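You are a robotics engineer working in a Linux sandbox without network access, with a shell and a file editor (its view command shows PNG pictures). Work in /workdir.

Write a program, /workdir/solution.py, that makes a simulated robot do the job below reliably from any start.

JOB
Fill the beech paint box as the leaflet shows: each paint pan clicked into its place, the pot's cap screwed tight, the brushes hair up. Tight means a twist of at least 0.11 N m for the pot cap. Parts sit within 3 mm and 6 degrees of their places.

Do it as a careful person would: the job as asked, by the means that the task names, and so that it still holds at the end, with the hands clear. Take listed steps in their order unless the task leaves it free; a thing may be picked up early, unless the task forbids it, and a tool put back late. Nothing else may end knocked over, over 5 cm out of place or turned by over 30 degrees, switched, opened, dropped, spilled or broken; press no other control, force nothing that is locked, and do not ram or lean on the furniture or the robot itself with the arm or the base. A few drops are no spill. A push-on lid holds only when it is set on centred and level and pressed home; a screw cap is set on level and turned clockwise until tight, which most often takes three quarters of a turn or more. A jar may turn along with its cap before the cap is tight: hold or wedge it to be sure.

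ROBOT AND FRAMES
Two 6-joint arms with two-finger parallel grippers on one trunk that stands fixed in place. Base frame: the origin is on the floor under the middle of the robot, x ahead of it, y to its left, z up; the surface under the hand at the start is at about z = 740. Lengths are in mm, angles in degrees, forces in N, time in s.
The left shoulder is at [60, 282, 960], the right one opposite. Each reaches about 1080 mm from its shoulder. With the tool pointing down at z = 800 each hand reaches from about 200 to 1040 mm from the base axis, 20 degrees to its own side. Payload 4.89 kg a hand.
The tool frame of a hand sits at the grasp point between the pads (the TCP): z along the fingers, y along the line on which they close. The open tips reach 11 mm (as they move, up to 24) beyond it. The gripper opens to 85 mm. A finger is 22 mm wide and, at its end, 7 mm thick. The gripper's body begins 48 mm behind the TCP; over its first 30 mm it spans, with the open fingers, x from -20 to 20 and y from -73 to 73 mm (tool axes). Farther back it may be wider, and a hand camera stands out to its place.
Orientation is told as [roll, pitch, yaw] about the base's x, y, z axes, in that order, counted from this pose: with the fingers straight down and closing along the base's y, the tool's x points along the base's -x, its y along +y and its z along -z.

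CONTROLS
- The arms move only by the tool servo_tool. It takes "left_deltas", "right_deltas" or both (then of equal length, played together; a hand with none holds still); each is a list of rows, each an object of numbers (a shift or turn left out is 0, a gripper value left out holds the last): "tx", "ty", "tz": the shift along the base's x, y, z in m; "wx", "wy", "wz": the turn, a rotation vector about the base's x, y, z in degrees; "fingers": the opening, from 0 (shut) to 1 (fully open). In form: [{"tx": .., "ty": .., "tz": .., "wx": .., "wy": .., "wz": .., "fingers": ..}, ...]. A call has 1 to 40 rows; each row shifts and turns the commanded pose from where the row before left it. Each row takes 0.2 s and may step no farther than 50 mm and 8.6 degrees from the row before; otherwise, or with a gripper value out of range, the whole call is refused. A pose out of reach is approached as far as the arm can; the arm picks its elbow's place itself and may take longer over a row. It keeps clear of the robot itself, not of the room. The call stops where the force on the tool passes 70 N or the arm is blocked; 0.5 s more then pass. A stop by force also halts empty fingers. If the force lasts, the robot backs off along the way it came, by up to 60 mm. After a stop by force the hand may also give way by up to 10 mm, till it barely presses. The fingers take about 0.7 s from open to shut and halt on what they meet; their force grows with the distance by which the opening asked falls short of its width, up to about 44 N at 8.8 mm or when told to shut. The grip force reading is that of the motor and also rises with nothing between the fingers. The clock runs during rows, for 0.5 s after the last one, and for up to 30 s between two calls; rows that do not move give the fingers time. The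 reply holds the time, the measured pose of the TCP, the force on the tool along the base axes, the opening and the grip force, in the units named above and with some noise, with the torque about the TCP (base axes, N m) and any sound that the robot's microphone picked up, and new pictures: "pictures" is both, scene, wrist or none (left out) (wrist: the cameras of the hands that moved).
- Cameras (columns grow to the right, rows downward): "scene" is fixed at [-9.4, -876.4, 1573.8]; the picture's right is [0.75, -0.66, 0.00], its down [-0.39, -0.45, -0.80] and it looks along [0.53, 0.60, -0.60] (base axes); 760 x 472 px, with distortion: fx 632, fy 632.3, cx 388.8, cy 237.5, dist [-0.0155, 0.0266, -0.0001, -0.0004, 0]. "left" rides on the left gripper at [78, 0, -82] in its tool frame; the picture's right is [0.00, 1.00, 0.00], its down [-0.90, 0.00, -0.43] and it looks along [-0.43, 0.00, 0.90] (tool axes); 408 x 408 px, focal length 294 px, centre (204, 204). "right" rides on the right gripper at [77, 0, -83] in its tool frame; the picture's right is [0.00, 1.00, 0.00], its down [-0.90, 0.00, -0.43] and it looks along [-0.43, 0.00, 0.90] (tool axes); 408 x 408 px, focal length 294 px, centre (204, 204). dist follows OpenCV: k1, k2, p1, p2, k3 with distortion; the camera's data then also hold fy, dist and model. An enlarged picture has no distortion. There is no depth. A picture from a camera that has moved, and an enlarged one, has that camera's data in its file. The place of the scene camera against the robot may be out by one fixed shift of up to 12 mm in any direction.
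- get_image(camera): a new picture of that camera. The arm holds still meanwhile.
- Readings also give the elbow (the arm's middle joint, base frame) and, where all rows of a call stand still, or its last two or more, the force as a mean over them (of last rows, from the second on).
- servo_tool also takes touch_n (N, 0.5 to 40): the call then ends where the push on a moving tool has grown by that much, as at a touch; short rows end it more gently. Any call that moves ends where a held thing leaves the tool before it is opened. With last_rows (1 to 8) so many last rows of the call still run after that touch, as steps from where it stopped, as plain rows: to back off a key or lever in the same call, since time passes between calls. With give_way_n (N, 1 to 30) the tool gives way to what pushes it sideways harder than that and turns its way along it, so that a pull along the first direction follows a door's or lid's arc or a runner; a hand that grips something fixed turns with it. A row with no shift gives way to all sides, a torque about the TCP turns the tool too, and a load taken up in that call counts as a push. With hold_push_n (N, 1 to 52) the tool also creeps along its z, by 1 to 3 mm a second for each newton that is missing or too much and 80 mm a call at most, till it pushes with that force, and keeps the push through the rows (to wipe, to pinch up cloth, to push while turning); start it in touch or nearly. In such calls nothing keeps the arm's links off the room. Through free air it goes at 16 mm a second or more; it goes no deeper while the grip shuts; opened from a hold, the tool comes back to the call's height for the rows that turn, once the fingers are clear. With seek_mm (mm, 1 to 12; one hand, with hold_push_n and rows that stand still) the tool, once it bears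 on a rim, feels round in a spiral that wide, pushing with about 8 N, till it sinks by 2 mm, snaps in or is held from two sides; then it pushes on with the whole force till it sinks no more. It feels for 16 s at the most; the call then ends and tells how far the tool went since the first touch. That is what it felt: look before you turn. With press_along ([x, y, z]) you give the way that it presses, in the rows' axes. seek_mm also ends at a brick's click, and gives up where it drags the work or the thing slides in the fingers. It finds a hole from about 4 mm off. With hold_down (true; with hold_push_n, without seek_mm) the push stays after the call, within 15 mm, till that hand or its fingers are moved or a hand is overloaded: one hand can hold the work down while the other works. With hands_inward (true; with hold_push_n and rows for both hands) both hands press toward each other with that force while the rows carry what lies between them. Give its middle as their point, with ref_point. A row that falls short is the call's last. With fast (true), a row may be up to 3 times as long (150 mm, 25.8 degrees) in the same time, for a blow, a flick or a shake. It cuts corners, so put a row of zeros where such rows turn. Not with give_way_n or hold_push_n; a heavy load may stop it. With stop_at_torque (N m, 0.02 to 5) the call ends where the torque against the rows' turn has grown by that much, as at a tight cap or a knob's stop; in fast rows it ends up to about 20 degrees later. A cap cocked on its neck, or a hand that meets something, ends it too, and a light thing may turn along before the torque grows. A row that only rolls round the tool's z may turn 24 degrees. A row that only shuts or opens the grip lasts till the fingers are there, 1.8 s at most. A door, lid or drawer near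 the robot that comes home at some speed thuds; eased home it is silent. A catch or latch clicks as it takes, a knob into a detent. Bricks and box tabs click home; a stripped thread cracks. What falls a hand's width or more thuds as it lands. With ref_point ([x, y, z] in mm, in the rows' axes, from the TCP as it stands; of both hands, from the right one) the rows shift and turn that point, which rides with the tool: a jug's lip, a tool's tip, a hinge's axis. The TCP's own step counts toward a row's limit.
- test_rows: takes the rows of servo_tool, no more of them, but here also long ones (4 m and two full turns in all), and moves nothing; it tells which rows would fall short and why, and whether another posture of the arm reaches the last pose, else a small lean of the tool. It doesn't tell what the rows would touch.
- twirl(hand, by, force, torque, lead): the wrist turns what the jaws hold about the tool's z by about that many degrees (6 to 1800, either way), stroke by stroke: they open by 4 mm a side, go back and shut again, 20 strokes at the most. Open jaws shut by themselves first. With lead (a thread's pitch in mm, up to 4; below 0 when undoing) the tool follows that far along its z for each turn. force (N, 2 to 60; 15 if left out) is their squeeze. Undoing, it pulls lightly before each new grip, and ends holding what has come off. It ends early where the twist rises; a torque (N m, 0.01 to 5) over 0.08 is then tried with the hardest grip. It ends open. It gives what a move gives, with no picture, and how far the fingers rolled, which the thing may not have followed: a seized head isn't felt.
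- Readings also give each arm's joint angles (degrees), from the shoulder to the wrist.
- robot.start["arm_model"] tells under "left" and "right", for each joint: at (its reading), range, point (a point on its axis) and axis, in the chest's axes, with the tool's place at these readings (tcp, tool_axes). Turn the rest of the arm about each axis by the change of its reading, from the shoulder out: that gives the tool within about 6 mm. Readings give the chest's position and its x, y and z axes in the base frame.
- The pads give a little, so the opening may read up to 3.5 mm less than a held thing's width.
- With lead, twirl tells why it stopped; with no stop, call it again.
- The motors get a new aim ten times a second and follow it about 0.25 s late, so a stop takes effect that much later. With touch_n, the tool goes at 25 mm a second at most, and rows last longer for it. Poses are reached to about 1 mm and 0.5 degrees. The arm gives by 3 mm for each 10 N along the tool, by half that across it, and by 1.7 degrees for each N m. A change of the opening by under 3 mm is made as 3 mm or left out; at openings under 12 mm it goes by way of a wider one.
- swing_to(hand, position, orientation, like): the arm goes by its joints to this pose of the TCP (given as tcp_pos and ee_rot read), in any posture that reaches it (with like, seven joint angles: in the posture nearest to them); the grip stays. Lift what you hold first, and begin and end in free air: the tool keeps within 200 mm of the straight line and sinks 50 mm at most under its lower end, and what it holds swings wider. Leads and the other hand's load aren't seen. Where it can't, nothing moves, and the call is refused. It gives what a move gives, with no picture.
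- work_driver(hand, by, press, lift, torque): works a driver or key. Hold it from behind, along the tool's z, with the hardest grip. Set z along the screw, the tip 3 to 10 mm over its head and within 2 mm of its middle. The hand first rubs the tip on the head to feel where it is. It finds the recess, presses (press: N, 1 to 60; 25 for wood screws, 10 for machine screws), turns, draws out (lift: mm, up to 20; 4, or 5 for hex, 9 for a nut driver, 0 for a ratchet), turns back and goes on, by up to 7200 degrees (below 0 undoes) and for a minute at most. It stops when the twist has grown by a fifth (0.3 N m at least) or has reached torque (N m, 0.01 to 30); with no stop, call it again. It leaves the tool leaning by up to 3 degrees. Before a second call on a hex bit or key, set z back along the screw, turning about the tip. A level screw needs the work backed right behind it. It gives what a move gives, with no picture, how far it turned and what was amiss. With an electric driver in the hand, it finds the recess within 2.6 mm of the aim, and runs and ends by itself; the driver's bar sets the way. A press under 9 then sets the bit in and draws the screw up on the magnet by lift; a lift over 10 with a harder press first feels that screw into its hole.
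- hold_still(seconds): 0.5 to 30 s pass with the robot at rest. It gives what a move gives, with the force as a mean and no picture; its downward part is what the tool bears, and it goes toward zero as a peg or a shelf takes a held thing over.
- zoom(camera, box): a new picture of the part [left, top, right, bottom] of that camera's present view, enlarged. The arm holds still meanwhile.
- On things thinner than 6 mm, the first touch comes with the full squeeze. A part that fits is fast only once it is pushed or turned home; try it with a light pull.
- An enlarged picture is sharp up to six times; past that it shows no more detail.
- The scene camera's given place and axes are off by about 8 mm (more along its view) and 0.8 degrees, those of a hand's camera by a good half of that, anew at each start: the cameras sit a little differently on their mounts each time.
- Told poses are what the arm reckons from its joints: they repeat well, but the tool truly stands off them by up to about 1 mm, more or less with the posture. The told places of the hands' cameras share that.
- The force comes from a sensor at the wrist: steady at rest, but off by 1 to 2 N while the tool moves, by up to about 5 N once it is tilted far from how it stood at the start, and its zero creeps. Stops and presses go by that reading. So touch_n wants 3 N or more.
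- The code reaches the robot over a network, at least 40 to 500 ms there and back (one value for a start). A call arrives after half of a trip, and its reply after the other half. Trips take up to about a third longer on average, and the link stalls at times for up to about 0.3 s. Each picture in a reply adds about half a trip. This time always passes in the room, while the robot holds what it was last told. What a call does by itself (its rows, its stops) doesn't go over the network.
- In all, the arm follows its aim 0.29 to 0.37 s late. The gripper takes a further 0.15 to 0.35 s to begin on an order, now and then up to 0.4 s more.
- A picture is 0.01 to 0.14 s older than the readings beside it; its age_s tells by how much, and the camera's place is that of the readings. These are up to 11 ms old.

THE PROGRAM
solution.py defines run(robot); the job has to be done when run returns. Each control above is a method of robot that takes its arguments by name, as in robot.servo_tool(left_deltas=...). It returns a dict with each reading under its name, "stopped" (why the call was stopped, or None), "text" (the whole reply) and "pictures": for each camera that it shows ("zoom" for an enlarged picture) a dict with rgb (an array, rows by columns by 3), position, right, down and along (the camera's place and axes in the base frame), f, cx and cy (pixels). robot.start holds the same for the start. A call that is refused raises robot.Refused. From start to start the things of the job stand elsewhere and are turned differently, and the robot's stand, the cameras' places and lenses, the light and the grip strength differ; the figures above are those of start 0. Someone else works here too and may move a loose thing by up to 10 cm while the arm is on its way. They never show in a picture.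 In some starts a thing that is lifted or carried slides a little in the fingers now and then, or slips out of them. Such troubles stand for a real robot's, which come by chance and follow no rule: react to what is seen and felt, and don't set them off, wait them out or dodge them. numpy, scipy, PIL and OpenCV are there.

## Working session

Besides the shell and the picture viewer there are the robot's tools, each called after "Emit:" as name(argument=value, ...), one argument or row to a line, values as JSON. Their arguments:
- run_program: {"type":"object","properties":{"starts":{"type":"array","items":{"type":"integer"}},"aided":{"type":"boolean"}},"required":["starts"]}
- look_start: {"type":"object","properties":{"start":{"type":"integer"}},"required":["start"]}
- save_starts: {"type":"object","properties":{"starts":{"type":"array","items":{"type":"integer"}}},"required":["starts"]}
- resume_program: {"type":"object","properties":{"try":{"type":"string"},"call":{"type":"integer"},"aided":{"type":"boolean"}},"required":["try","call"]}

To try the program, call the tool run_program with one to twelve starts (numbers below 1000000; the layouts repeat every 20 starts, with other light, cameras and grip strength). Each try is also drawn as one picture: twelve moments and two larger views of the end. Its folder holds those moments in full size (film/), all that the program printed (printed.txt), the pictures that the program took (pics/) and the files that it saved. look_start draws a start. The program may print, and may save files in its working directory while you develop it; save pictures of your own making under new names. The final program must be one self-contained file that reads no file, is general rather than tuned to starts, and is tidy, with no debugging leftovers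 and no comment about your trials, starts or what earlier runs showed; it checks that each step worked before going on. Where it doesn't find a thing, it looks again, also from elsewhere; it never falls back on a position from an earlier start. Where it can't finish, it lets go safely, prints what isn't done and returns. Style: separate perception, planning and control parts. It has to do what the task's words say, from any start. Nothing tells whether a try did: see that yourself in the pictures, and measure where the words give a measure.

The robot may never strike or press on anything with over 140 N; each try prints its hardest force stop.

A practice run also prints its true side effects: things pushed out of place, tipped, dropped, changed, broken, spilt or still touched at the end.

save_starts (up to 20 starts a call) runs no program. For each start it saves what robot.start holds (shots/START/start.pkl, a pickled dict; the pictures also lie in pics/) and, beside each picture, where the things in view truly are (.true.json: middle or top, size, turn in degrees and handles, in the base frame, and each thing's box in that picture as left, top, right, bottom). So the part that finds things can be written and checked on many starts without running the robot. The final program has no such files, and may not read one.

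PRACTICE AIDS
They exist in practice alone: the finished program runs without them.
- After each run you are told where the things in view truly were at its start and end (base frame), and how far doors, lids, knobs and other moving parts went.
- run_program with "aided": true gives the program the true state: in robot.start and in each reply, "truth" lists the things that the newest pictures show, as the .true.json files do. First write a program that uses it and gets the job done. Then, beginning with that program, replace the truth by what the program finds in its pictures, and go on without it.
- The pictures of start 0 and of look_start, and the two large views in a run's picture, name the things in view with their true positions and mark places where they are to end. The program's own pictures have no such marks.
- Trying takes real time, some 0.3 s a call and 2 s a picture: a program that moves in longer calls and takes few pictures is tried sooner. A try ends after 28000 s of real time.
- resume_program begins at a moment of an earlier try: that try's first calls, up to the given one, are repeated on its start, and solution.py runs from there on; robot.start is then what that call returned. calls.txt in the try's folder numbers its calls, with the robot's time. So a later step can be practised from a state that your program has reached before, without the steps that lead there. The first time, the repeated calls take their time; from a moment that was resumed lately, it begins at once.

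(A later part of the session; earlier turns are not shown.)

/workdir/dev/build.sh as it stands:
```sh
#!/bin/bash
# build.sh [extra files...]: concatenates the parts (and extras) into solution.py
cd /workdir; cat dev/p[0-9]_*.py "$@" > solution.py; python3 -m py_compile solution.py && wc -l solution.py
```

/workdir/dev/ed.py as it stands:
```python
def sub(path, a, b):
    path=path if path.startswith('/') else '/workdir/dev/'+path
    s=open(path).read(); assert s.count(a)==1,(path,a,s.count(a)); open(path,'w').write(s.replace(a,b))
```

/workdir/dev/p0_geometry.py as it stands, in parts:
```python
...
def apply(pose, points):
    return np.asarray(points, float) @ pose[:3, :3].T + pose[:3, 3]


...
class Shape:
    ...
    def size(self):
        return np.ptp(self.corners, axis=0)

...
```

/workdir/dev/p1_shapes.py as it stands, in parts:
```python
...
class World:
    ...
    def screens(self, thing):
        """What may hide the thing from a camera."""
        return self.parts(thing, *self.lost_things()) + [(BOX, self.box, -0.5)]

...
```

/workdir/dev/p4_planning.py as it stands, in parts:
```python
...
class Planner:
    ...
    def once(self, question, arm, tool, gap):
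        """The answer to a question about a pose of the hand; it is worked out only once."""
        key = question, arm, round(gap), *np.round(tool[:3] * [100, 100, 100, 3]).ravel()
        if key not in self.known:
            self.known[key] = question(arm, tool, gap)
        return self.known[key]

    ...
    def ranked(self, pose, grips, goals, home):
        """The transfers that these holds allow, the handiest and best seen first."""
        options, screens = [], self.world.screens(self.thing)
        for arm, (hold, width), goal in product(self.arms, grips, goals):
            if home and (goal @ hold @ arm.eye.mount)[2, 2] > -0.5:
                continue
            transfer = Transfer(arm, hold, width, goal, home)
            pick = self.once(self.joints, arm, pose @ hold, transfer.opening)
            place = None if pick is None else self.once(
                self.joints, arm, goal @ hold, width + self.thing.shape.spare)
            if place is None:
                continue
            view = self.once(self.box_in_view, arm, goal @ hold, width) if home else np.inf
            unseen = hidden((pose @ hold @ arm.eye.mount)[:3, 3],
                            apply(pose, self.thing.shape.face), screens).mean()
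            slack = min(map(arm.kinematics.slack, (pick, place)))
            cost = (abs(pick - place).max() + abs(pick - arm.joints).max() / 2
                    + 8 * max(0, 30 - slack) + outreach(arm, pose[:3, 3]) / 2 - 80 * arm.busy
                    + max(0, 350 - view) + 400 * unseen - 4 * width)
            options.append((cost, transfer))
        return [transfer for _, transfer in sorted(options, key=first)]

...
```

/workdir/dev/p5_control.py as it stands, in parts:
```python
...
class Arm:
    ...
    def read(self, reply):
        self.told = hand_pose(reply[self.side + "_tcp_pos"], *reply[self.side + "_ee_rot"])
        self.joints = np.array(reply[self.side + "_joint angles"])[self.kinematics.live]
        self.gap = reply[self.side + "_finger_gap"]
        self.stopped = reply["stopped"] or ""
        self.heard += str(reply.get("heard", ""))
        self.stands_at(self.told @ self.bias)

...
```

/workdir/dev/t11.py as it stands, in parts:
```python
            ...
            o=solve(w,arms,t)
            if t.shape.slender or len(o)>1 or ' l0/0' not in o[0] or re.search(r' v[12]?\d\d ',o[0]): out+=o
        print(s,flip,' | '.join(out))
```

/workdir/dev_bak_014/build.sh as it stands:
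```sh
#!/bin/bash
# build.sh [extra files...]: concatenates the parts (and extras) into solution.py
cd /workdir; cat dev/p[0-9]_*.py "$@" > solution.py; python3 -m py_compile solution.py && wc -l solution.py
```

```bash
cd /workdir; cat > dev/e.py <<'E'
exec(open('dev/ed.py').read())
sub('p4_planning.py','''                    + max(0, 350 - view) + 400 * unseen - 4 * width)''','''                    + max(0, 350 - view) + 400 * unseen + 8 * abs(width - shape.size[1]))''')
sub('p4_planning.py','''        options, screens = [], self.world.screens(self.thing)
''','''        options, shape, screens = [], self.thing.shape, self.world.screens(self.thing)
''')
sub('p4_planning.py','''            place = None if pick is None else self.once(
                self.joints, arm, goal @ hold, width + self.thing.shape.spare)
''','''            if pick is None:
                continue
            place = self.once(self.joints, arm, goal @ hold, width + shape.spare)
''')
sub('p4_planning.py','''                            apply(pose, self.thing.shape.face), screens).mean()''','''                            apply(pose, shape.face), screens).mean()''')
sub('t11.py',"or ' l0/0' not in o[0]","or ' l0/0' not in o[0] or 'w42' in o[0] or 'w19' in o[0]")
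E
python3 dev/e.py; (OMP_NUM_THREADS=1 python3 dev/t11.py "range(0,10)" > /tmp/a.txt 2>&1 &  OMP_NUM_THREADS=1 python3 dev/t11.py "range(10,20)" > /tmp/b.txt 2>&1; wait); cat /tmp/a.txt /tmp/b.txt | cut -c1-330; dev/build.sh dev/debug.py
```

```text
0 0 red:l* w19 l0/0 v86 p12 t1.1 | red:l w30 l0/0 v958 p12 t0.2 | red:r w9 l27/63 v486 p23 t0.3 | green:r w9 l27/63 v665 p20 t0.5
0 1 red:r w9 l27/63 v486 p12 t0.4 | green:r w9 l27/63 v274 p14 t0.5
1 0 pink:l* w19 l9/9 v188 p9 t1.0 | pink:l w30 l0/0 v833 p12 t0.2 | red:r w9 l27/63 v200 p5 t0.3 | green:r w9 l27/63 v446 p21 t0.2
1 1 red:r w9 l27/63 v270 p10 t0.6 | green:r w9 l27/63 v446 p12 t0.3
2 0 brown:l w30 l9/9 v967 p17 t0.5 | red:r w9 l27/63 v551 p11 t0.2 | green:r w9 l27/63 v774 p26 t0.3
2 1 red:r w9 l27/63 v551 p12 t0.4 | green:r w9 l27/63 v774 p12 t0.5
3 0 red:r w9 l27/63 v201 p4 t3.1 | green:r w9 l27/63 v194 p22 t0.2
3 1 red:l w9 l27/63 v1010 p16 t0.5 | green:l w9 l18/72 v70 p28 t0.4
4 0 beige:l* w19 l0/0 v168 p10 t1.0 | beige:l w30 l0/0 v762 p12 t0.2 | red:r w9 l27/63 v426 p14 t0.3 | green:r w9 l27/63 v447 p22 t0.3
4 1 red:r w9 l27/63 v426 p13 t0.5 | green:r w9 l27/63 v447 p25 t0.5
5 0 beige:l* w19 l28/28 v374 p15 t1.4 | beige:l w30 l0/0 v762 p12 t0.2 | red:r w9 l27/63 v700 p12 t0.3 | green:r w9 l27/63 v609 p21 t0.3
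5 1 red:r w9 l27/63 v432 p10 t0.6 | green:r w9 l27/63 v457 p20 t0.7
6 0 red:r w9 l27/63 v1243 p20 t0.4 | green:r w9 l27/63 v274 p24 t0.6
6 1 red:r w9 l27/63 v1243 p16 t0.4 | green:r w9 l27/63 v641 p22 t0.5
7 0 red:r w9 l27/63 v288 p14 t0.5 | green:r w9 l27/63 v290 p17 t0.5
7 1 red:l w9 l27/63 v409 p16 t0.4 | green:l w9 l27/63 v434 p27 t0.5
8 0 red:r w9 l27/63 v627 p4 t0.3 | green:r w9 l27/63 v671 p16 t0.3
8 1 red:r w9 l27/63 v552 p12 t0.5 | green:r w9 l27/63 v674 p21 t0.5
9 0 red:r w9 l27/63 v623 p12 t0.2 | green:r w9 l27/63 v189 p24 t0.2
9 1 red:l w9 l27/63 v409 p16 t0.5 | green:l w9 l27/63 v603 p25 t0.4
10 0 red:r w9 l27/63 v495 p9 t0.3 | green:r w9 l27/63 v283 p21 t0.2
10 1 red:l w9 l27/63 v1022 p19 t0.4 | green:r w9 l27/63 v283 p16 t0.4
11 0 blue:l w30 l9/9 v931 p10 t0.3 | red:l w9 l27/63 v1018 p16 t0.5 | green:l w9 l27/63 v432 p21 t0.5
11 1 red:l w9 l27/63 v1018 p16 t0.5 | green:l w9 l27/63 v432 p31 t0.6
12 0 red:r w9 l27/63 v605 p10 t2.9 | green:r w9 l27/63 v779 p21 t0.3
12 1 red:r w9 l27/63 v418 p12 t0.5 | green:r w9 l27/63 v444 p24 t0.5
13 0 orange:l* w30 l28/28 v485 p11 t1.2 | orange:l w30 l0/0 v1022 p4 t0.2 | red:r w9 l27/63 v333 p11 t0.3 | green:r w9 l27/63 v456 p21 t0.2
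13 1 red:r w9 l27/63 v276 p12 t0.6 | green:r w9 l27/63 v456 p13 t0.4
14 0 brown:l w30 l9/9 v594 p17 t0.3 | red:r w9 l27/63 v204 p11 t0.2 | green:r w9 l27/63 v445 p15 t0.2
14 1 red:l w9 l27/63 v1017 p17 t0.4 | green:r w9 l27/63 v282 p14 t0.5
15 0 red:r w9 l27/63 v199 p14 t0.4 | green:r w9 l27/63 v446 p21 t0.2
15 1 red:r w9 l27/63 v270 p11 t0.3 | green:r w9 l27/63 v446 p12 t0.2
16 0 pink:l* w30 l0/0 v107 p3 t1.4 | pink:l w30 l0/0 v837 p1 t0.2 | red:r w9 l27/63 v268 p24 t0.2 | green:r w9 l27/63 v601 p23 t0.2
16 1 red:l w9 l27/63 v1029 p16 t0.4 | green:l w9 l27/63 v434 p27 t0.4
17 0 red:r w9 l27/63 v701 p6 t0.3 | green:r w9 l27/63 v778 p22 t0.3
17 1 red:r w9 l27/63 v547 p11 t0.5 | green:r w9 l27/63 v599 p21 t0.5
18 0 pink:l w30 l9/9 v867 p3 t0.5 | eraser:r w42 l0/0 v812 p12 t0.2 | red:r w9 l27/63 v498 p13 t0.3 | green:r w9 l27/63 v192 p20 t0.3
18 1 red:l w9 l27/63 v1012 p17 t0.4 | green:l w9 l18/72 v68 p27 t0.4
19 0 red:r w9 l27/63 v92 p7 t0.2 | green:r w9 l27/63 v272 p20 t0.3
19 1 red:l w9 l27/63 v605 p17 t0.4 | green:l w9 l27/63 v641 p25 t0.5
2556 solution.py
```

Emit:
run_program(
  starts=[11,17,18,20,21,22,23,24,25,26,30,33],
  aided=true,
)

```text
start 11: the program did not end by itself; ended at 272 s after 194 calls; force stops 0; side effects: none; picture: runs/023_start11/film.png
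truly, at the start (base frame, mm): beech paint box middle [603.0, 132.0, 763.0], turned -84.0 degrees; red paintbrush middle [563.0, -161.0, 756.0], turned 155.0 degrees; green paintbrush middle [608.0, -178.0, 756.0], turned -21.0 degrees; mixing dish middle [463.0, 40.0, 748.0], turned 10.0 degrees; square water pot middle [480.0, -47.0, 762.0], turned 147.0 degrees; block eraser middle [817.0, -128.0, 748.0], turned 95.0 degrees; yellow paint pan middle [549.0, 578.0, 745.0], turned -137.0 degrees; orange paint pan middle [770.0, 571.0, 745.0], turned -135.0 degrees; red paint pan middle [511.0, 466.0, 745.0], turned 59.0 degrees; pink paint pan middle [398.0, 89.0, 745.0], turned -163.0 degrees; purple paint pan middle [492.0, 302.0, 745.0], turned 63.0 degrees; blue paint pan middle [353.0, 462.0, 745.0], turned 136.0 degrees; teal paint pan middle [611.0, 458.0, 745.0], turned 70.0 degrees; green paint pan middle [642.0, 306.0, 745.0], turned 88.0 degrees; beige paint pan middle [739.0, 508.0, 745.0], turned 116.0 degrees; brown paint pan middle [582.0, 390.0, 745.0], turned 90.0 degrees
truly, at the end (base frame, mm): beech paint box middle [569.0, 108.0, 763.0], turned -82.0 degrees; red paintbrush middle [563.0, -161.0, 756.0], turned 155.0 degrees; green paintbrush middle [608.0, -178.0, 756.0], turned -21.0 degrees; mixing dish middle [463.0, 40.0, 748.0], turned 10.0 degrees; square water pot middle [480.0, -47.0, 762.0], turned 147.0 degrees; block eraser middle [817.0, -128.0, 748.0], turned 95.0 degrees; yellow paint pan middle [549.0, 578.0, 745.0], turned -137.0 degrees; orange paint pan middle [770.0, 571.0, 745.0], turned -135.0 degrees; red paint pan middle [511.0, 466.0, 745.0], turned 59.0 degrees; pink paint pan middle [398.0, 89.0, 745.0],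 turned -163.0 degrees; purple paint pan middle [492.0, 302.0, 745.0], turned 63.0 degrees; blue paint pan middle [353.0, 462.0, 745.0], turned 136.0 degrees; teal paint pan middle [611.0, 458.0, 745.0], turned 70.0 degrees; green paint pan middle [642.0, 306.0, 745.0], turned 88.0 degrees; beige paint pan middle [739.0, 508.0, 745.0], turned 116.0 degrees; brown paint pan middle [582.0, 390.0, 745.0], turned 90.0 degrees
Trying again, as the box has been moved.

start 17: the program ran to its end; ended at 772 s after 564 calls; force stops 0; side effects: none; picture: runs/023_start17/film.png
truly, at the start (base frame, mm): beech paint box middle [408.0, -40.0, 763.0], turned -82.0 degrees; red paintbrush middle [568.0, -313.0, 756.0], turned -171.0 degrees; green paintbrush middle [615.0, -302.0, 756.0], turned 14.0 degrees; mixing dish middle [408.0, -417.0, 748.0], turned -1.0 degrees; square water pot middle [551.0, -202.0, 762.0], turned -45.0 degrees; block eraser middle [483.0, -379.0, 748.0], turned 104.0 degrees; yellow paint pan middle [457.0, 377.0, 745.0], turned -68.0 degrees; orange paint pan middle [619.0, 66.0, 745.0], turned 104.0 degrees; red paint pan middle [643.0, 283.0, 745.0], turned 44.0 degrees; pink paint pan middle [689.0, 52.0, 745.0], turned 69.0 degrees; purple paint pan middle [517.0, 149.0, 745.0], turned -7.0 degrees; blue paint pan middle [321.0, 190.0, 745.0], turned 55.0 degrees; teal paint pan middle [713.0, 449.0, 745.0], turned 50.0 degrees; green paint pan middle [523.0, 247.0, 745.0], turned -46.0 degrees; beige paint pan middle [466.0, 249.0, 745.0], turned -137.0 degrees; brown paint pan middle [560.0, -17.0, 745.0], turned -154.0 degrees
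truly, at the end (base frame, mm): beech paint box middle [406.0, -40.0, 763.0], turned -82.0 degrees; red paintbrush middle [451.0, 70.0, 829.0], turned -91.0 degrees; green paintbrush middle [457.0, 27.0, 828.0], turned -153.0 degrees; mixing dish middle [382.0, -127.0, 763.0], turned 80.0 degrees; square water pot middle [452.0, -117.0, 770.0], turned 8.0 degrees; block eraser middle [464.0, -28.0, 763.0], turned 98.0 degrees; yellow paint pan middle [403.0, 61.0, 766.0], turned -82.0 degrees; orange paint pan middle [406.0, 39.0, 766.0], turned 98.0 degrees; red paint pan middle [409.0, 16.0, 766.0], turned 98.0 degrees; pink paint pan middle [412.0, -6.0, 766.0], turned 98.0 degrees; purple paint pan middle [415.0, -29.0, 766.0], turned -82.0 degrees; blue paint pan middle [418.0, -51.0, 766.0], turned 98.0 degrees; teal paint pan middle [349.0, 54.0, 766.0], turned -82.0 degrees; green paint pan middle [352.0, 32.0, 766.0], turned -82.0 degrees; beige paint pan middle [355.0, 9.0, 766.0], turned -82.0 degrees; brown paint pan middle [358.0, -13.0, 766.0], turned -83.0 degrees
The yellow pan: it is not where it was.
The paint box is filled.
cpu 122.138370719 clock 772.3 pics 272

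start 18: the program ran to its end; ended at 1168 s after 644 calls; force stops 0; side effects: none; picture: runs/023_start18/film.png
truly, at the start (base frame, mm): beech paint box middle [637.0, 30.0, 763.0], turned -90.0 degrees; red paintbrush middle [680.0, -199.0, 756.0], turned -171.0 degrees; green paintbrush middle [728.0, -188.0, 756.0], turned 14.0 degrees; mixing dish middle [475.0, -112.0, 748.0], turned -12.0 degrees; square water pot middle [551.0, -361.0, 762.0], turned 13.0 degrees; block eraser middle [817.0, -263.0, 748.0], turned -2.0 degrees; yellow paint pan middle [458.0, 153.0, 745.0], turned 161.0 degrees; orange paint pan middle [565.0, 341.0, 745.0], turned 112.0 degrees; red paint pan middle [724.0, 327.0, 745.0], turned 34.0 degrees; pink paint pan middle [758.0, 36.0, 745.0], turned 79.0 degrees; purple paint pan middle [525.0, 204.0, 745.0], turned -126.0 degrees; blue paint pan middle [473.0, 276.0, 745.0], turned -75.0 degrees; teal paint pan middle [507.0, 67.0, 745.0], turned -5.0 degrees; green paint pan middle [435.0, 211.0, 745.0], turned 111.0 degrees; beige paint pan middle [649.0, 327.0, 745.0], turned 30.0 degrees; brown paint pan middle [499.0, 140.0, 745.0], turned -176.0 degrees
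truly, at the end (base frame, mm): beech paint box middle [648.0, 79.0, 763.0], turned -91.0 degrees; red paintbrush middle [709.0, 181.0, 829.0], turned -20.0 degrees; green paintbrush middle [708.0, 139.0, 828.0], turned -2.0 degrees; mixing dish middle [611.0, -3.0, 763.0], turned 20.0 degrees; square water pot middle [681.0, -4.0, 770.0], turned 89.0 degrees; block eraser middle [706.0, 83.0, 763.0], turned 89.0 degrees; yellow paint pan middle [660.0, 180.0, 766.0], turned 89.0 degrees; orange paint pan middle [659.0, 157.0, 766.0], turned 89.0 degrees; red paint pan middle [659.0, 135.0, 766.0], turned 89.0 degrees; pink paint pan middle [659.0, 112.0, 766.0], turned 89.0 degrees; purple paint pan middle [659.0, 89.0, 766.0], turned -91.0 degrees; blue paint pan middle [658.0, 67.0, 766.0], turned -91.0 degrees; teal paint pan middle [605.0, 181.0, 766.0], turned 89.0 degrees; green paint pan middle [604.0, 158.0, 766.0], turned 89.0 degrees; beige paint pan middle [604.0, 136.0, 766.0], turned 89.0 degrees; brown paint pan middle [604.0, 113.0, 766.0], turned -91.0 degrees
Trying again, as the box has been moved.
The eraser: it slid in the fingers.
The paint box is filled.
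cpu 106.367092062 clock 1167.6 pics 308

start 20: the program ran to its end; ended at 992 s after 534 calls; force stops 0; side effects: none; picture: runs/023_start20/film.png
truly, at the start (base frame, mm): beech paint box middle [682.0, 7.0, 763.0], turned 101.0 degrees; red paintbrush middle [752.0, -280.0, 756.0], turned -176.0 degrees; green paintbrush middle [801.0, -273.0, 756.0], turned 8.0 degrees; mixing dish middle [656.0, -218.0, 748.0], turned -136.0 degrees; square water pot middle [884.0, -345.0, 762.0], turned 105.0 degrees; block eraser middle [572.0, -172.0, 748.0], turned 151.0 degrees; yellow paint pan middle [846.0, 403.0, 745.0], turned 40.0 degrees; orange paint pan middle [778.0, 237.0, 745.0], turned 154.0 degrees; red paint pan middle [849.0, 102.0, 745.0], turned 100.0 degrees; pink paint pan middle [561.0, 240.0, 745.0], turned 120.0 degrees; purple paint pan middle [717.0, 228.0, 745.0], turned -91.0 degrees; blue paint pan middle [778.0, 305.0, 745.0], turned -109.0 degrees; teal paint pan middle [563.0, 421.0, 745.0], turned -152.0 degrees; green paint pan middle [922.0, 288.0, 745.0], turned 117.0 degrees; beige paint pan middle [639.0, 231.0, 745.0], turned 33.0 degrees; brown paint pan middle [816.0, -19.0, 745.0], turned -4.0 degrees
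truly, at the end (base frame, mm): beech paint box middle [683.0, 7.0, 763.0], turned 101.0 degrees; red paintbrush middle [644.0, -106.0, 829.0], turned 132.0 degrees; green paintbrush middle [636.0, -63.0, 828.0], turned -10.0 degrees; mixing dish middle [702.0, 95.0, 763.0], turned -81.0 degrees; square water pot middle [633.0, 82.0, 770.0], turned 101.0 degrees; block eraser middle [626.0, -8.0, 763.0], turned 101.0 degrees; yellow paint pan middle [692.0, -94.0, 766.0], turned -79.0 degrees; orange paint pan middle [688.0, -72.0, 766.0], turned 101.0 degrees; red paint pan middle [683.0, -50.0, 766.0], turned 101.0 degrees; pink paint pan middle [679.0, -27.0, 766.0], turned 101.0 degrees; purple paint pan middle [675.0, -5.0, 766.0], turned -79.0 degrees; blue paint pan middle [670.0, 17.0, 766.0], turned -79.0 degrees; teal paint pan middle [746.0, -84.0, 766.0], turned 101.0 degrees; green paint pan middle [742.0, -61.0, 766.0], turned 101.0 degrees; beige paint pan middle [737.0, -39.0, 766.0], turned 101.0 degrees; brown paint pan middle [733.0, -17.0, 766.0], turned -79.0 degrees
The paint box is filled.
cpu 103.614243788 clock 991.4 pics 237

start 21: the program ran to its end; ended at 949 s after 554 calls; force stops 0; side effects: none; picture: runs/023_start21/film.png
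truly, at the start (base frame, mm): beech paint box middle [682.0, -59.0, 763.0], turned -89.0 degrees; red paintbrush middle [690.0, -356.0, 756.0], turned -157.0 degrees; green paintbrush middle [734.0, -334.0, 756.0], turned 27.0 degrees; mixing dish middle [569.0, -271.0, 748.0], turned 158.0 degrees; square water pot middle [582.0, -357.0, 762.0], turned 91.0 degrees; block eraser middle [700.0, -517.0, 748.0], turned 75.0 degrees; yellow paint pan middle [784.0, 401.0, 745.0], turned 142.0 degrees; orange paint pan middle [721.0, 360.0, 745.0], turned -139.0 degrees; red paint pan middle [722.0, 226.0, 745.0], turned -90.0 degrees; pink paint pan middle [938.0, 157.0, 745.0], turned -111.0 degrees; purple paint pan middle [550.0, 241.0, 745.0], turned 113.0 degrees; blue paint pan middle [660.0, -247.0, 745.0], turned 90.0 degrees; teal paint pan middle [655.0, 101.0, 745.0], turned -86.0 degrees; green paint pan middle [453.0, 84.0, 745.0], turned -141.0 degrees; beige paint pan middle [712.0, 125.0, 745.0], turned -29.0 degrees; brown paint pan middle [724.0, -242.0, 745.0], turned -73.0 degrees
truly, at the end (base frame, mm): beech paint box middle [684.0, -57.0, 763.0], turned -89.0 degrees; red paintbrush middle [741.0, 47.0, 829.0], turned -17.0 degrees; green paintbrush middle [742.0, 5.0, 828.0], turned 121.0 degrees; mixing dish middle [650.0, -141.0, 763.0], turned -172.0 degrees; square water pot middle [721.0, -139.0, 770.0], turned 92.0 degrees; block eraser middle [742.0, -52.0, 763.0], turned 91.0 degrees; yellow paint pan middle [692.0, 44.0, 766.0], turned 91.0 degrees; orange paint pan middle [692.0, 22.0, 766.0], turned -89.0 degrees; red paint pan middle [693.0, -1.0, 766.0], turned -89.0 degrees; pink paint pan middle [694.0, -24.0, 766.0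], turned -89.0 degrees; purple paint pan middle [694.0, -47.0, 766.0], turned 91.0 degrees; blue paint pan middle [695.0, -69.0, 766.0], turned 91.0 degrees; teal paint pan middle [637.0, 43.0, 766.0], turned -89.0 degrees; green paint pan middle [638.0, 20.0, 766.0], turned -89.0 degrees; beige paint pan middle [638.0, -2.0, 766.0], turned -89.0 degrees; brown paint pan middle [639.0, -25.0, 766.0], turned -89.0 degrees
The paint box is filled.
cpu 101.501301044 clock 948.4 pics 246

start 22: the program ran to its end; ended at 803 s after 562 calls; force stops 0; side effects: none; picture: runs/023_start22/film.png
truly, at the start (base frame, mm): beech paint box middle [583.0, 57.0, 763.0], turned -162.0 degrees; red paintbrush middle [596.0, -200.0, 756.0], turned -174.0 degrees; green paintbrush middle [644.0, -192.0, 756.0], turned 10.0 degrees; mixing dish middle [480.0, -111.0, 748.0], turned -148.0 degrees; square water pot middle [661.0, -347.0, 762.0], turned 152.0 degrees; block eraser middle [436.0, -226.0, 748.0], turned 78.0 degrees; yellow paint pan middle [686.0, 272.0, 745.0], turned -110.0 degrees; orange paint pan middle [733.0, 361.0, 745.0], turned -62.0 degrees; red paint pan middle [527.0, 477.0, 745.0], turned 101.0 degrees; pink paint pan middle [694.0, -93.0, 745.0], turned 143.0 degrees; purple paint pan middle [627.0, 206.0, 745.0], turned -71.0 degrees; blue paint pan middle [538.0, 252.0, 745.0], turned 121.0 degrees; teal paint pan middle [646.0, 377.0, 745.0], turned 84.0 degrees; green paint pan middle [587.0, 341.0, 745.0], turned -110.0 degrees; beige paint pan middle [545.0, 198.0, 745.0], turned 99.0 degrees; brown paint pan middle [855.0, 239.0, 745.0], turned -116.0 degrees
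truly, at the end (base frame, mm): beech paint box middle [583.0, 58.0, 763.0], turned -163.0 degrees; red paintbrush middle [699.0, 32.0, 829.0], turned 69.0 degrees; green paintbrush middle [659.0, 19.0, 828.0], turned 126.0 degrees; mixing dish middle [494.0, 66.0, 763.0], turned -157.0 degrees; square water pot middle [515.0, -1.0, 770.0], turned -162.0 degrees; block eraser middle [605.0, 3.0, 763.0], turned 17.0 degrees; yellow paint pan middle [683.0, 78.0, 766.0], turned -163.0 degrees; orange paint pan middle [661.0, 71.0, 766.0], turned -163.0 degrees; red paint pan middle [639.0, 64.0, 766.0], turned 17.0 degrees; pink paint pan middle [618.0, 58.0, 766.0], turned -163.0 degrees; purple paint pan middle [596.0, 51.0, 766.0], turned -162.0 degrees; blue paint pan middle [574.0, 44.0, 766.0], turned 17.0 degrees; teal paint pan middle [666.0, 131.0, 766.0], turned 17.0 degrees; green paint pan middle [645.0, 124.0, 766.0], turned -162.0 degrees; beige paint pan middle [623.0, 117.0, 766.0], turned 17.0 degrees; brown paint pan middle [601.0, 110.0, 766.0], turned -163.0 degrees
The paint box is filled.
cpu 99.392654713 clock 802.5 pics 256

start 23: the program ran to its end; ended at 898 s after 569 calls; force stops 0; side effects: none; picture: runs/023_start23/film.png
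truly, at the start (base frame, mm): beech paint box middle [587.0, 30.0, 763.0], turned -90.0 degrees; red paintbrush middle [554.0, -182.0, 756.0], turned 173.0 degrees; green paintbrush middle [603.0, -185.0, 756.0], turned -2.0 degrees; mixing dish middle [669.0, -236.0, 748.0], turned -160.0 degrees; square water pot middle [372.0, -1.0, 762.0], turned -134.0 degrees; block eraser middle [470.0, -181.0, 748.0], turned 107.0 degrees; yellow paint pan middle [595.0, 217.0, 745.0], turned -110.0 degrees; orange paint pan middle [519.0, 508.0, 745.0], turned -167.0 degrees; red paint pan middle [471.0, 145.0, 745.0], turned 48.0 degrees; pink paint pan middle [400.0, 282.0, 745.0], turned -154.0 degrees; purple paint pan middle [609.0, 442.0, 745.0], turned -51.0 degrees; blue paint pan middle [555.0, 433.0, 745.0], turned 136.0 degrees; teal paint pan middle [658.0, 358.0, 745.0], turned -148.0 degrees; green paint pan middle [690.0, 128.0, 745.0], turned -172.0 degrees; beige paint pan middle [646.0, 218.0, 745.0], turned 3.0 degrees; brown paint pan middle [779.0, 361.0, 745.0], turned -132.0 degrees
truly, at the end (base frame, mm): beech paint box middle [587.0, 31.0, 763.0], turned -90.0 degrees; mixing dish middle [551.0, -52.0, 763.0], turned -147.0 degrees; square water pot middle [622.0, -52.0, 770.0], turned -180.0 degrees; block eraser middle [645.0, 35.0, 763.0], turned 90.0 degrees; yellow paint pan middle [597.0, 132.0, 766.0], turned -90.0 degrees; orange paint pan middle [597.0, 109.0, 766.0], turned 90.0 degrees; red paint pan middle [597.0, 86.0, 766.0], turned 91.0 degrees; pink paint pan middle [597.0, 64.0, 766.0], turned -90.0 degrees; purple paint pan middle [597.0, 41.0, 766.0], turned -90.0 degrees; blue paint pan middle [597.0, 18.0, 766.0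], turned 90.0 degrees; teal paint pan middle [542.0, 132.0, 766.0], turned -90.0 degrees; green paint pan middle [542.0, 109.0, 766.0], turned -90.0 degrees; beige paint pan middle [542.0, 86.0, 766.0], turned -90.0 degrees; brown paint pan middle [542.0, 64.0, 766.0], turned -90.0 degrees; grey paint pan middle [542.0, 41.0, 766.0], turned -90.0 degrees; black paint pan middle [542.0, 18.0, 766.0], turned -90.0 degrees
The red brush: it slid in the fingers.
The paint box is filled.
cpu 109.878541337 clock 897.9 pics 263

start 24: the program ran to its end; ended at 980 s after 661 calls; force stops 0; side effects: none; picture: runs/023_start24/film.png
truly, at the start (base frame, mm): beech paint box middle [458.0, 16.0, 763.0], turned -16.0 degrees; red paintbrush middle [524.0, -232.0, 756.0], turned 177.0 degrees; green paintbrush middle [572.0, -231.0, 756.0], turned 1.0 degrees; mixing dish middle [440.0, -148.0, 748.0], turned 131.0 degrees; square water pot middle [425.0, -226.0, 762.0], turned 17.0 degrees; block eraser middle [529.0, -413.0, 748.0], turned -22.0 degrees; yellow paint pan middle [639.0, 433.0, 745.0], turned -120.0 degrees; orange paint pan middle [524.0, 170.0, 745.0], turned 52.0 degrees; red paint pan middle [581.0, 515.0, 745.0], turned -16.0 degrees; pink paint pan middle [680.0, 255.0, 745.0], turned 175.0 degrees; purple paint pan middle [582.0, 468.0, 745.0], turned 102.0 degrees; blue paint pan middle [579.0, 184.0, 745.0], turned -115.0 degrees; teal paint pan middle [640.0, -3.0, 745.0], turned 10.0 degrees; green paint pan middle [472.0, 225.0, 745.0], turned -134.0 degrees; beige paint pan middle [743.0, 236.0, 745.0], turned 66.0 degrees; brown paint pan middle [818.0, 263.0, 745.0], turned 121.0 degrees
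truly, at the end (base frame, mm): beech paint box middle [458.0, 18.0, 763.0], turned -16.0 degrees; mixing dish middle [528.0, -40.0, 763.0], turned 131.0 degrees; square water pot middle [547.0, 27.0, 770.0], turned 72.0 degrees; block eraser middle [471.0, 75.0, 763.0], turned -17.0 degrees; yellow paint pan middle [364.0, 56.0, 766.0], turned 163.0 degrees; orange paint pan middle [386.0, 50.0, 766.0], turned -16.0 degrees; red paint pan middle [408.0, 44.0, 766.0], turned -16.0 degrees; pink paint pan middle [429.0, 37.0, 766.0], turned 164.0 degrees; purple paint pan middle [451.0, 31.0, 766.0], turned -17.0 degrees; blue paint pan middle [473.0, 24.0, 766.0], turned 164.0 degrees; teal paint pan middle [349.0, 4.0, 766.0], turned -16.0 degrees; green paint pan middle [370.0, -3.0, 766.0], turned 164.0 degrees; beige paint pan middle [392.0, -9.0, 766.0], turned -17.0 degrees; brown paint pan middle [414.0, -16.0, 766.0], turned 164.0 degrees; grey paint pan middle [436.0, -22.0, 766.0], turned 164.0 degrees; black paint pan middle [457.0, -29.0, 766.0], turned 163.0 degrees
The beige pan: it slid in the fingers.
The beige pan: it slipped out of the fingers.
The grey pan: it slid in the fingers.
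The paint box is filled.
cpu 148.765755711 clock 980.3 pics 298

start 25: the program ran to its end; ended at 1061 s after 566 calls; force stops 0; side effects: none; picture: runs/023_start25/film.png
truly, at the start (base frame, mm): beech paint box middle [517.0, -25.0, 763.0], turned -64.0 degrees; red paintbrush middle [549.0, -299.0, 756.0], turned -162.0 degrees; green paintbrush middle [594.0, -281.0, 756.0], turned 22.0 degrees; mixing dish middle [642.0, -423.0, 748.0], turned 171.0 degrees; square water pot middle [700.0, -326.0, 762.0], turned 79.0 degrees; block eraser middle [400.0, -231.0, 748.0], turned 134.0 degrees; yellow paint pan middle [676.0, 173.0, 745.0], turned 16.0 degrees; orange paint pan middle [677.0, 70.0, 745.0], turned -83.0 degrees; red paint pan middle [790.0, 322.0, 745.0], turned -161.0 degrees; pink paint pan middle [636.0, 385.0, 745.0], turned 106.0 degrees; purple paint pan middle [365.0, 296.0, 745.0], turned -116.0 degrees; blue paint pan middle [574.0, 199.0, 745.0], turned 109.0 degrees; teal paint pan middle [499.0, 215.0, 745.0], turned 69.0 degrees; green paint pan middle [352.0, 88.0, 745.0], turned -134.0 degrees; beige paint pan middle [828.0, 218.0, 745.0], turned 156.0 degrees; brown paint pan middle [582.0, 367.0, 745.0], turned 128.0 degrees
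truly, at the end (base frame, mm): beech paint box middle [517.0, -24.0, 763.0], turned -64.0 degrees; mixing dish middle [521.0, -114.0, 763.0], turned -170.0 degrees; square water pot middle [585.0, -83.0, 770.0], turned 116.0 degrees; block eraser middle [568.0, 5.0, 763.0], turned 116.0 degrees; yellow paint pan middle [482.0, 71.0, 766.0], turned -64.0 degrees; orange paint pan middle [492.0, 51.0, 766.0], turned -64.0 degrees; red paint pan middle [502.0, 31.0, 766.0], turned 116.0 degrees; pink paint pan middle [512.0, 10.0, 766.0], turned 116.0 degrees; purple paint pan middle [522.0, -10.0, 766.0], turned -64.0 degrees; blue paint pan middle [532.0, -31.0, 766.0], turned 116.0 degrees; teal paint pan middle [433.0, 47.0, 766.0], turned 116.0 degrees; green paint pan middle [443.0, 27.0, 766.0], turned -64.0 degrees; beige paint pan middle [453.0, 7.0, 766.0], turned 116.0 degrees; brown paint pan middle [463.0, -14.0, 766.0], turned 116.0 degrees; grey paint pan middle [473.0, -34.0, 766.0], turned 116.0 degrees; black paint pan middle [483.0, -55.0, 766.0], turned -64.0 degrees
The yellow pan: it is not where it was.
The paint box is filled.
cpu 124.103148692 clock 1061.1 pics 263

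start 26: the program did not end by itself; ended at 209 s after 173 calls; force stops 0; side effects: none; picture: runs/023_start26/film.png
truly, at the start (base frame, mm): beech paint box middle [429.0, 57.0, 763.0], turned 179.0 degrees; red paintbrush middle [524.0, -135.0, 756.0], turned 155.0 degrees; green paintbrush middle [569.0, -153.0, 756.0], turned -21.0 degrees; mixing dish middle [426.0, -257.0, 748.0], turned 99.0 degrees; square water pot middle [656.0, -21.0, 762.0], turned -23.0 degrees; block eraser middle [652.0, -253.0, 748.0], turned 25.0 degrees; yellow paint pan middle [559.0, 179.0, 745.0], turned -99.0 degrees; orange paint pan middle [436.0, 202.0, 745.0], turned -84.0 degrees; red paint pan middle [456.0, 508.0, 745.0], turned 53.0 degrees; pink paint pan middle [459.0, 338.0, 745.0], turned -24.0 degrees; purple paint pan middle [511.0, 207.0, 745.0], turned -91.0 degrees; blue paint pan middle [623.0, 462.0, 745.0], turned -144.0 degrees; teal paint pan middle [642.0, 325.0, 745.0], turned 100.0 degrees; green paint pan middle [697.0, 289.0, 745.0], turned 126.0 degrees; beige paint pan middle [798.0, 534.0, 745.0], turned 17.0 degrees; brown paint pan middle [562.0, 269.0, 745.0], turned 36.0 degrees
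truly, at the end (base frame, mm): beech paint box middle [499.0, 50.0, 763.0], turned 179.0 degrees; red paintbrush middle [524.0, -135.0, 756.0], turned 155.0 degrees; green paintbrush middle [569.0, -153.0, 756.0], turned -21.0 degrees; mixing dish middle [426.0, -257.0, 748.0], turned 99.0 degrees; square water pot middle [656.0, -21.0, 762.0], turned -23.0 degrees; block eraser middle [652.0, -253.0, 748.0], turned 25.0 degrees; yellow paint pan middle [559.0, 179.0, 745.0], turned -99.0 degrees; orange paint pan middle [436.0, 202.0, 745.0], turned -84.0 degrees; red paint pan middle [456.0, 508.0, 745.0], turned 53.0 degrees; pink paint pan middle [459.0, 338.0, 745.0], turned -24.0 degrees; purple paint pan middle [511.0, 207.0, 745.0], turned -91.0 degrees; blue paint pan middle [623.0, 462.0, 745.0], turned -144.0 degrees; teal paint pan middle [642.0, 325.0, 745.0], turned 100.0 degrees; green paint pan middle [697.0, 289.0, 745.0], turned 126.0 degrees; beige paint pan middle [798.0, 534.0, 745.0], turned 17.0 degrees; brown paint pan middle [562.0, 269.0, 745.0], turned 36.0 degrees
Trying again, as the box has been moved.

start 30: the program did not end by itself; ended at 562 s after 457 calls; force stops 0; side effects: paint pot is still touched; picture: runs/023_start30/film.png
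truly, at the start (base frame, mm): beech paint box middle [688.0, -22.0, 763.0], turned -93.0 degrees; red paintbrush middle [636.0, -286.0, 756.0], turned 150.0 degrees; green paintbrush middle [680.0, -307.0, 756.0], turned -26.0 degrees; mixing dish middle [489.0, -358.0, 748.0], turned 84.0 degrees; square water pot middle [548.0, -26.0, 762.0], turned -117.0 degrees; block eraser middle [673.0, -442.0, 748.0], turned -50.0 degrees; yellow paint pan middle [475.0, 205.0, 745.0], turned 24.0 degrees; orange paint pan middle [489.0, 43.0, 745.0], turned -33.0 degrees; red paint pan middle [845.0, 381.0, 745.0], turned -119.0 degrees; pink paint pan middle [661.0, 196.0, 745.0], turned 83.0 degrees; purple paint pan middle [453.0, 329.0, 745.0], turned -136.0 degrees; blue paint pan middle [650.0, 462.0, 745.0], turned -140.0 degrees; teal paint pan middle [745.0, 194.0, 745.0], turned 145.0 degrees; green paint pan middle [586.0, 279.0, 745.0], turned -66.0 degrees; beige paint pan middle [650.0, 264.0, 745.0], turned 165.0 degrees; brown paint pan middle [626.0, 151.0, 745.0], turned 11.0 degrees
truly, at the end (base frame, mm): beech paint box middle [688.0, -22.0, 763.0], turned -93.0 degrees; red paintbrush middle [636.0, -286.0, 756.0], turned 150.0 degrees; green paintbrush middle [680.0, -307.0, 756.0], turned -26.0 degrees; mixing dish middle [649.0, -103.0, 763.0], turned 127.0 degrees; square water pot middle [549.0, -26.0, 762.0], turned -118.0 degrees; block eraser middle [747.0, -20.0, 763.0], turned -92.0 degrees; yellow paint pan middle [703.0, 79.0, 766.0], turned 87.0 degrees; orange paint pan middle [702.0, 56.0, 766.0], turned -92.0 degrees; red paint pan middle [701.0, 34.0, 766.0], turned -92.0 degrees; pink paint pan middle [700.0, 11.0, 766.0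], turned 88.0 degrees; purple paint pan middle [699.0, -12.0, 766.0], turned -93.0 degrees; blue paint pan middle [698.0, -35.0, 766.0], turned 87.0 degrees; teal paint pan middle [648.0, 81.0, 766.0], turned 87.0 degrees; green paint pan middle [647.0, 59.0, 766.0], turned -93.0 degrees; beige paint pan middle [646.0, 36.0, 766.0], turned 88.0 degrees; brown paint pan middle [645.0, 13.0, 766.0], turned 87.0 degrees
The black pan: it slid in the fingers.

start 33: the program did not end by itself; ended at 683 s after 548 calls; force stops 0; side effects: none; picture: runs/023_start33/film.png
truly, at the start (base frame, mm): beech paint box middle [674.0, -70.0, 763.0], turned -78.0 degrees; red paintbrush middle [697.0, -317.0, 756.0], turned 180.0 degrees; green paintbrush middle [746.0, -314.0, 756.0], turned 4.0 degrees; mixing dish middle [634.0, -407.0, 748.0], turned -88.0 degrees; square water pot middle [482.0, -296.0, 762.0], turned -145.0 degrees; block eraser middle [655.0, -479.0, 748.0], turned 63.0 degrees; yellow paint pan middle [687.0, 109.0, 745.0], turned 105.0 degrees; orange paint pan middle [933.0, 156.0, 745.0], turned 119.0 degrees; red paint pan middle [510.0, 61.0, 745.0], turned 34.0 degrees; pink paint pan middle [516.0, 130.0, 745.0], turned 95.0 degrees; purple paint pan middle [900.0, 207.0, 745.0], turned -80.0 degrees; blue paint pan middle [514.0, -81.0, 745.0], turned -178.0 degrees; teal paint pan middle [614.0, 113.0, 745.0], turned 137.0 degrees; green paint pan middle [783.0, 339.0, 745.0], turned 43.0 degrees; beige paint pan middle [480.0, -28.0, 745.0], turned -25.0 degrees; brown paint pan middle [810.0, -53.0, 745.0], turned -172.0 degrees
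truly, at the end (base frame, mm): beech paint box middle [624.0, -102.0, 763.0], turned -78.0 degrees; red paintbrush middle [697.0, -317.0, 756.0], turned 180.0 degrees; green paintbrush middle [746.0, -314.0, 756.0], turned 4.0 degrees; mixing dish middle [607.0, -191.0, 763.0], turned -82.0 degrees; square water pot middle [675.0, -176.0, 770.0], turned -168.0 degrees; block eraser middle [680.0, -86.0, 763.0], turned 102.0 degrees; yellow paint pan middle [613.0, -1.0, 766.0], turned 102.0 degrees; orange paint pan middle [618.0, -23.0, 766.0], turned 102.0 degrees; red paint pan middle [622.0, -46.0, 766.0], turned 102.0 degrees; pink paint pan middle [627.0, -68.0, 766.0], turned 102.0 degrees; purple paint pan middle [632.0, -90.0, 766.0], turned -78.0 degrees; blue paint pan middle [637.0, -112.0, 766.0], turned 102.0 degrees; teal paint pan middle [559.0, -13.0, 766.0], turned 102.0 degrees; green paint pan middle [564.0, -35.0, 766.0], turned -78.0 degrees; beige paint pan middle [569.0, -57.0, 766.0], turned -78.0 degrees; brown paint pan middle [573.0, -79.0, 766.0], turned 102.0 degrees
Trying again, as the box has been moved.
The dish: it slid in the fingers.
```

```bash
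cd /workdir/runs; for s in 11 26 30 33; do echo == $s; ls -la --time-style=full-iso 023_start$s | head -20; tail -5 023_start$s/printed.txt; tail -6 023_start$s/log.txt | cut -c1-200; tail -3 023_start$s/calls.txt | cut -c1-250; done; free -m; df -h /workdir /tmp
```

```text
== 11
total 2484
drwxr-xr-x  4 agent agent    4096 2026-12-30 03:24:13.096923501 +0000 .
drwxr-xr-x 69 agent agent    4096 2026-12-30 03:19:25.868909769 +0000 ..
-rw-r--r--  1 agent agent    3554 1970-01-01 00:00:00.000000000 +0000 calls.txt
-rw-r--r--  1 agent agent 1006379 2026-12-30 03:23:35.287497397 +0000 check.pkl
drwxr-xr-x  2 agent agent    4096 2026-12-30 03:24:13.068923499 +0000 film
-rw-r--r--  1 agent agent 1374648 1970-01-01 00:00:00.000000000 +0000 film.png
-rw-r--r--  1 agent agent    4582 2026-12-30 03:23:42.092922018 +0000 log.txt
drwxr-xr-x  2 agent agent   12288 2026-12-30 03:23:49.684984961 +0000 pics
-rw-r--r--  1 agent agent      41 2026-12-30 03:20:48.512913720 +0000 printed.txt
-rw-r--r--  1 agent agent  118699 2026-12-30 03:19:03.304520322 +0000 solution.py
Trying again, as the box has been moved.
[253s p116]   judge green brush 35 support [0.53 0.55 0.55] length 777 [ 625.13 -141.81  756.77] up [ 0.91 -0.41  0.01]
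[253s p116]   judge green brush 33 support [0.53 0.55 0.55] length 777 [ 625.13 -141.81  756.78] up [-0.91  0.41  0.01]
[253s p116] locate green brush evidence 206 [ 609.11 -178.73  756.31] up [ 0.91  0.42 -0.01]
[253s p116]    true [608.0, -178.0, 756.0] tilt 90 in box [290.  -1.  16.] 
[253s p116] checkpoint 184 yellow pan
[263s p118] find yellow pan [ 591.22 -157.89  749.5 ] 20
192 269.4 s zoom
193 271.8 s servo_tool
194 272.0 s zoom
== 26
total 1612
drwxr-xr-x  4 agent agent    4096 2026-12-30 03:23:08.312920403 +0000 .
drwxr-xr-x 69 agent agent    4096 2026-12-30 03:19:25.868909769 +0000 ..
-rw-r--r--  1 agent agent    3122 1970-01-01 00:00:00.000000000 +0000 calls.txt
drwxr-xr-x  2 agent agent    4096 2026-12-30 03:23:08.280920402 +0000 film
-rw-r--r--  1 agent agent 1491015 1970-01-01 00:00:00.000000000 +0000 film.png
-rw-r--r--  1 agent agent    3504 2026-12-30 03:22:41.772919135 +0000 log.txt
drwxr-xr-x  2 agent agent   12288 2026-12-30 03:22:49.854420887 +0000 pics
-rw-r--r--  1 agent agent      41 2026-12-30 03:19:59.068911356 +0000 printed.txt
-rw-r--r--  1 agent agent  118699 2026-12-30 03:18:58.719403859 +0000 solution.py
Trying again, as the box has been moved.
[200s p108] stock eraser 0.75 0.3 [ 653.06 -254.01  747.52]
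[200s p108] stock dish 0.77 0.1 [ 425.72 -257.21  747.96]
[200s p108] stock pot 0.77 0.3 [656.48 -22.53 762.85]
[200s p108] stock cap 0.77 0.8 [ 444.72 -114.48  748.16]
[200s p108] stock red brush 0.75 1.3 [ 523.82 -137.03  756.41]
[200s p108] stock green brush 0.68 0.4 [ 569.31 -153.44  755.54]
171 206.3 s zoom
172 208.6 s servo_tool
173 208.7 s zoom
== 30
total 16248
drwxr-xr-x  4 agent agent     4096 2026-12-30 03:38:44.744965171 +0000 .
drwxr-xr-x 69 agent agent     4096 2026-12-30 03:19:25.868909769 +0000 ..
-rw-r--r--  1 agent agent     9066 1970-01-01 00:00:00.000000000 +0000 calls.txt
-rw-r--r--  1 agent agent 15026528 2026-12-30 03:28:55.516937002 +0000 check.pkl
drwxr-xr-x  2 agent agent     4096 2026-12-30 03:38:44.568965162 +0000 film
-rw-r--r--  1 agent agent  1408488 1970-01-01 00:00:00.000000000 +0000 film.png
-rw-r--r--  1 agent agent    26094 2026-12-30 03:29:07.256937563 +0000 log.txt
drwxr-xr-x  2 agent agent    20480 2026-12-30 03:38:16.740963832 +0000 pics
-rw-r--r--  1 agent agent       39 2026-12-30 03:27:16.812932283 +0000 printed.txt
-rw-r--r--  1 agent agent   118699 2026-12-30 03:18:42.086392864 +0000 solution.py
The black pan: it slid in the fingers.
[551s p205] touch at 0.6 [0.13 0.08] [649.2, -103.0, 783.4] [0.1, 0.1, -102.5] F [-0.3, 0.4, 0.4] M [-0.09, -0.07, -0.01] gap 47.2 34.6 | stopped in row 5 (right hand): the force on the tool changed b
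[553s p206] seated 0.95 278 [-0.02 -0.15  0.12 -0.01  0.01  0.02] [0.15 0.12 0.01]
[553s p206] checkpoint 451 pot
[553s p206] plan pot right True [  0.     0.    36.89 180.    -0.     0.  ] 36 [ 719.01 -105.84  770.14]
[556s p207] lying pot 0.68 [ 1.02 -0.31  0.25  0.1   0.02  0.03]
[562s p207] gripped [548.9, -25.3, 776.2] [0.1, 0.1, -117.7] F [-0.9, 0.7, 0.6] M [-0.13, -0.11, -0.04] gap 36.0 34.2 |  
455 559.4 s servo_tool
456 561.7 s servo_tool
457 561.9 s zoom
== 33
total 17376
drwxr-xr-x  4 agent agent     4096 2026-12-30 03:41:59.988974505 +0000 .
drwxr-xr-x 69 agent agent     4096 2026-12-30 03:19:25.868909769 +0000 ..
-rw-r--r--  1 agent agent    10858 1970-01-01 00:00:00.000000000 +0000 calls.txt
-rw-r--r--  1 agent agent 16028941 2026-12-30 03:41:23.468972759 +0000 check.pkl
drwxr-xr-x  2 agent agent     4096 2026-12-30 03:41:59.852974498 +0000 film
-rw-r--r--  1 agent agent  1549970 1970-01-01 00:00:00.000000000 +0000 film.png
-rw-r--r--  1 agent agent    28798 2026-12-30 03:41:27.524972953 +0000 log.txt
drwxr-xr-x  2 agent agent    20480 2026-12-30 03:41:36.944973403 +0000 pics
-rw-r--r--  1 agent agent       75 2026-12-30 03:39:32.936967475 +0000 printed.txt
-rw-r--r--  1 agent agent   118699 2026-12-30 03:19:25.763141437 +0000 solution.py
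Trying again, as the box has been moved.
The dish: it slid in the fingers.
[662s p253] box 0.96 681 [ 0.46 -0.13 -0.35  0.04 -0.3  -0.06]
[662s p253] miss [-0.02  0.39 16.11  0.6   0.17  0.08]
[665s p253] touch at 0.0 [-0.11  0.12] [675.2, -176.4, 785.6] [0.1, -0.4, 101.9] F [0.1, -0.3, 0.1] M [0.02, -0.08, -0.02] gap 36.0 35.3 | stopped in row 8 (right hand): the force on the tool changed 
[668s p254] seated 0.91 278 [0.36 0.27 0.1  0.1  0.13 0.04] [0.47 0.1  0.17]
[668s p254] checkpoint 540 cap
[672s p255] find cap [ 721.44 -304.04  749.55] 20
546 680.0 s zoom
547 682.4 s servo_tool
548 682.6 s zoom
               total        used        free      shared  buff/cache   available
Mem:            3984         322        3719          13         133        3662
Swap:              0           0           0
Filesystem      Size  Used Avail Use% Mounted on
/dev/vda        252G   13G   69G  15% /
/dev/vda        252G   13G   69G  15% /
```

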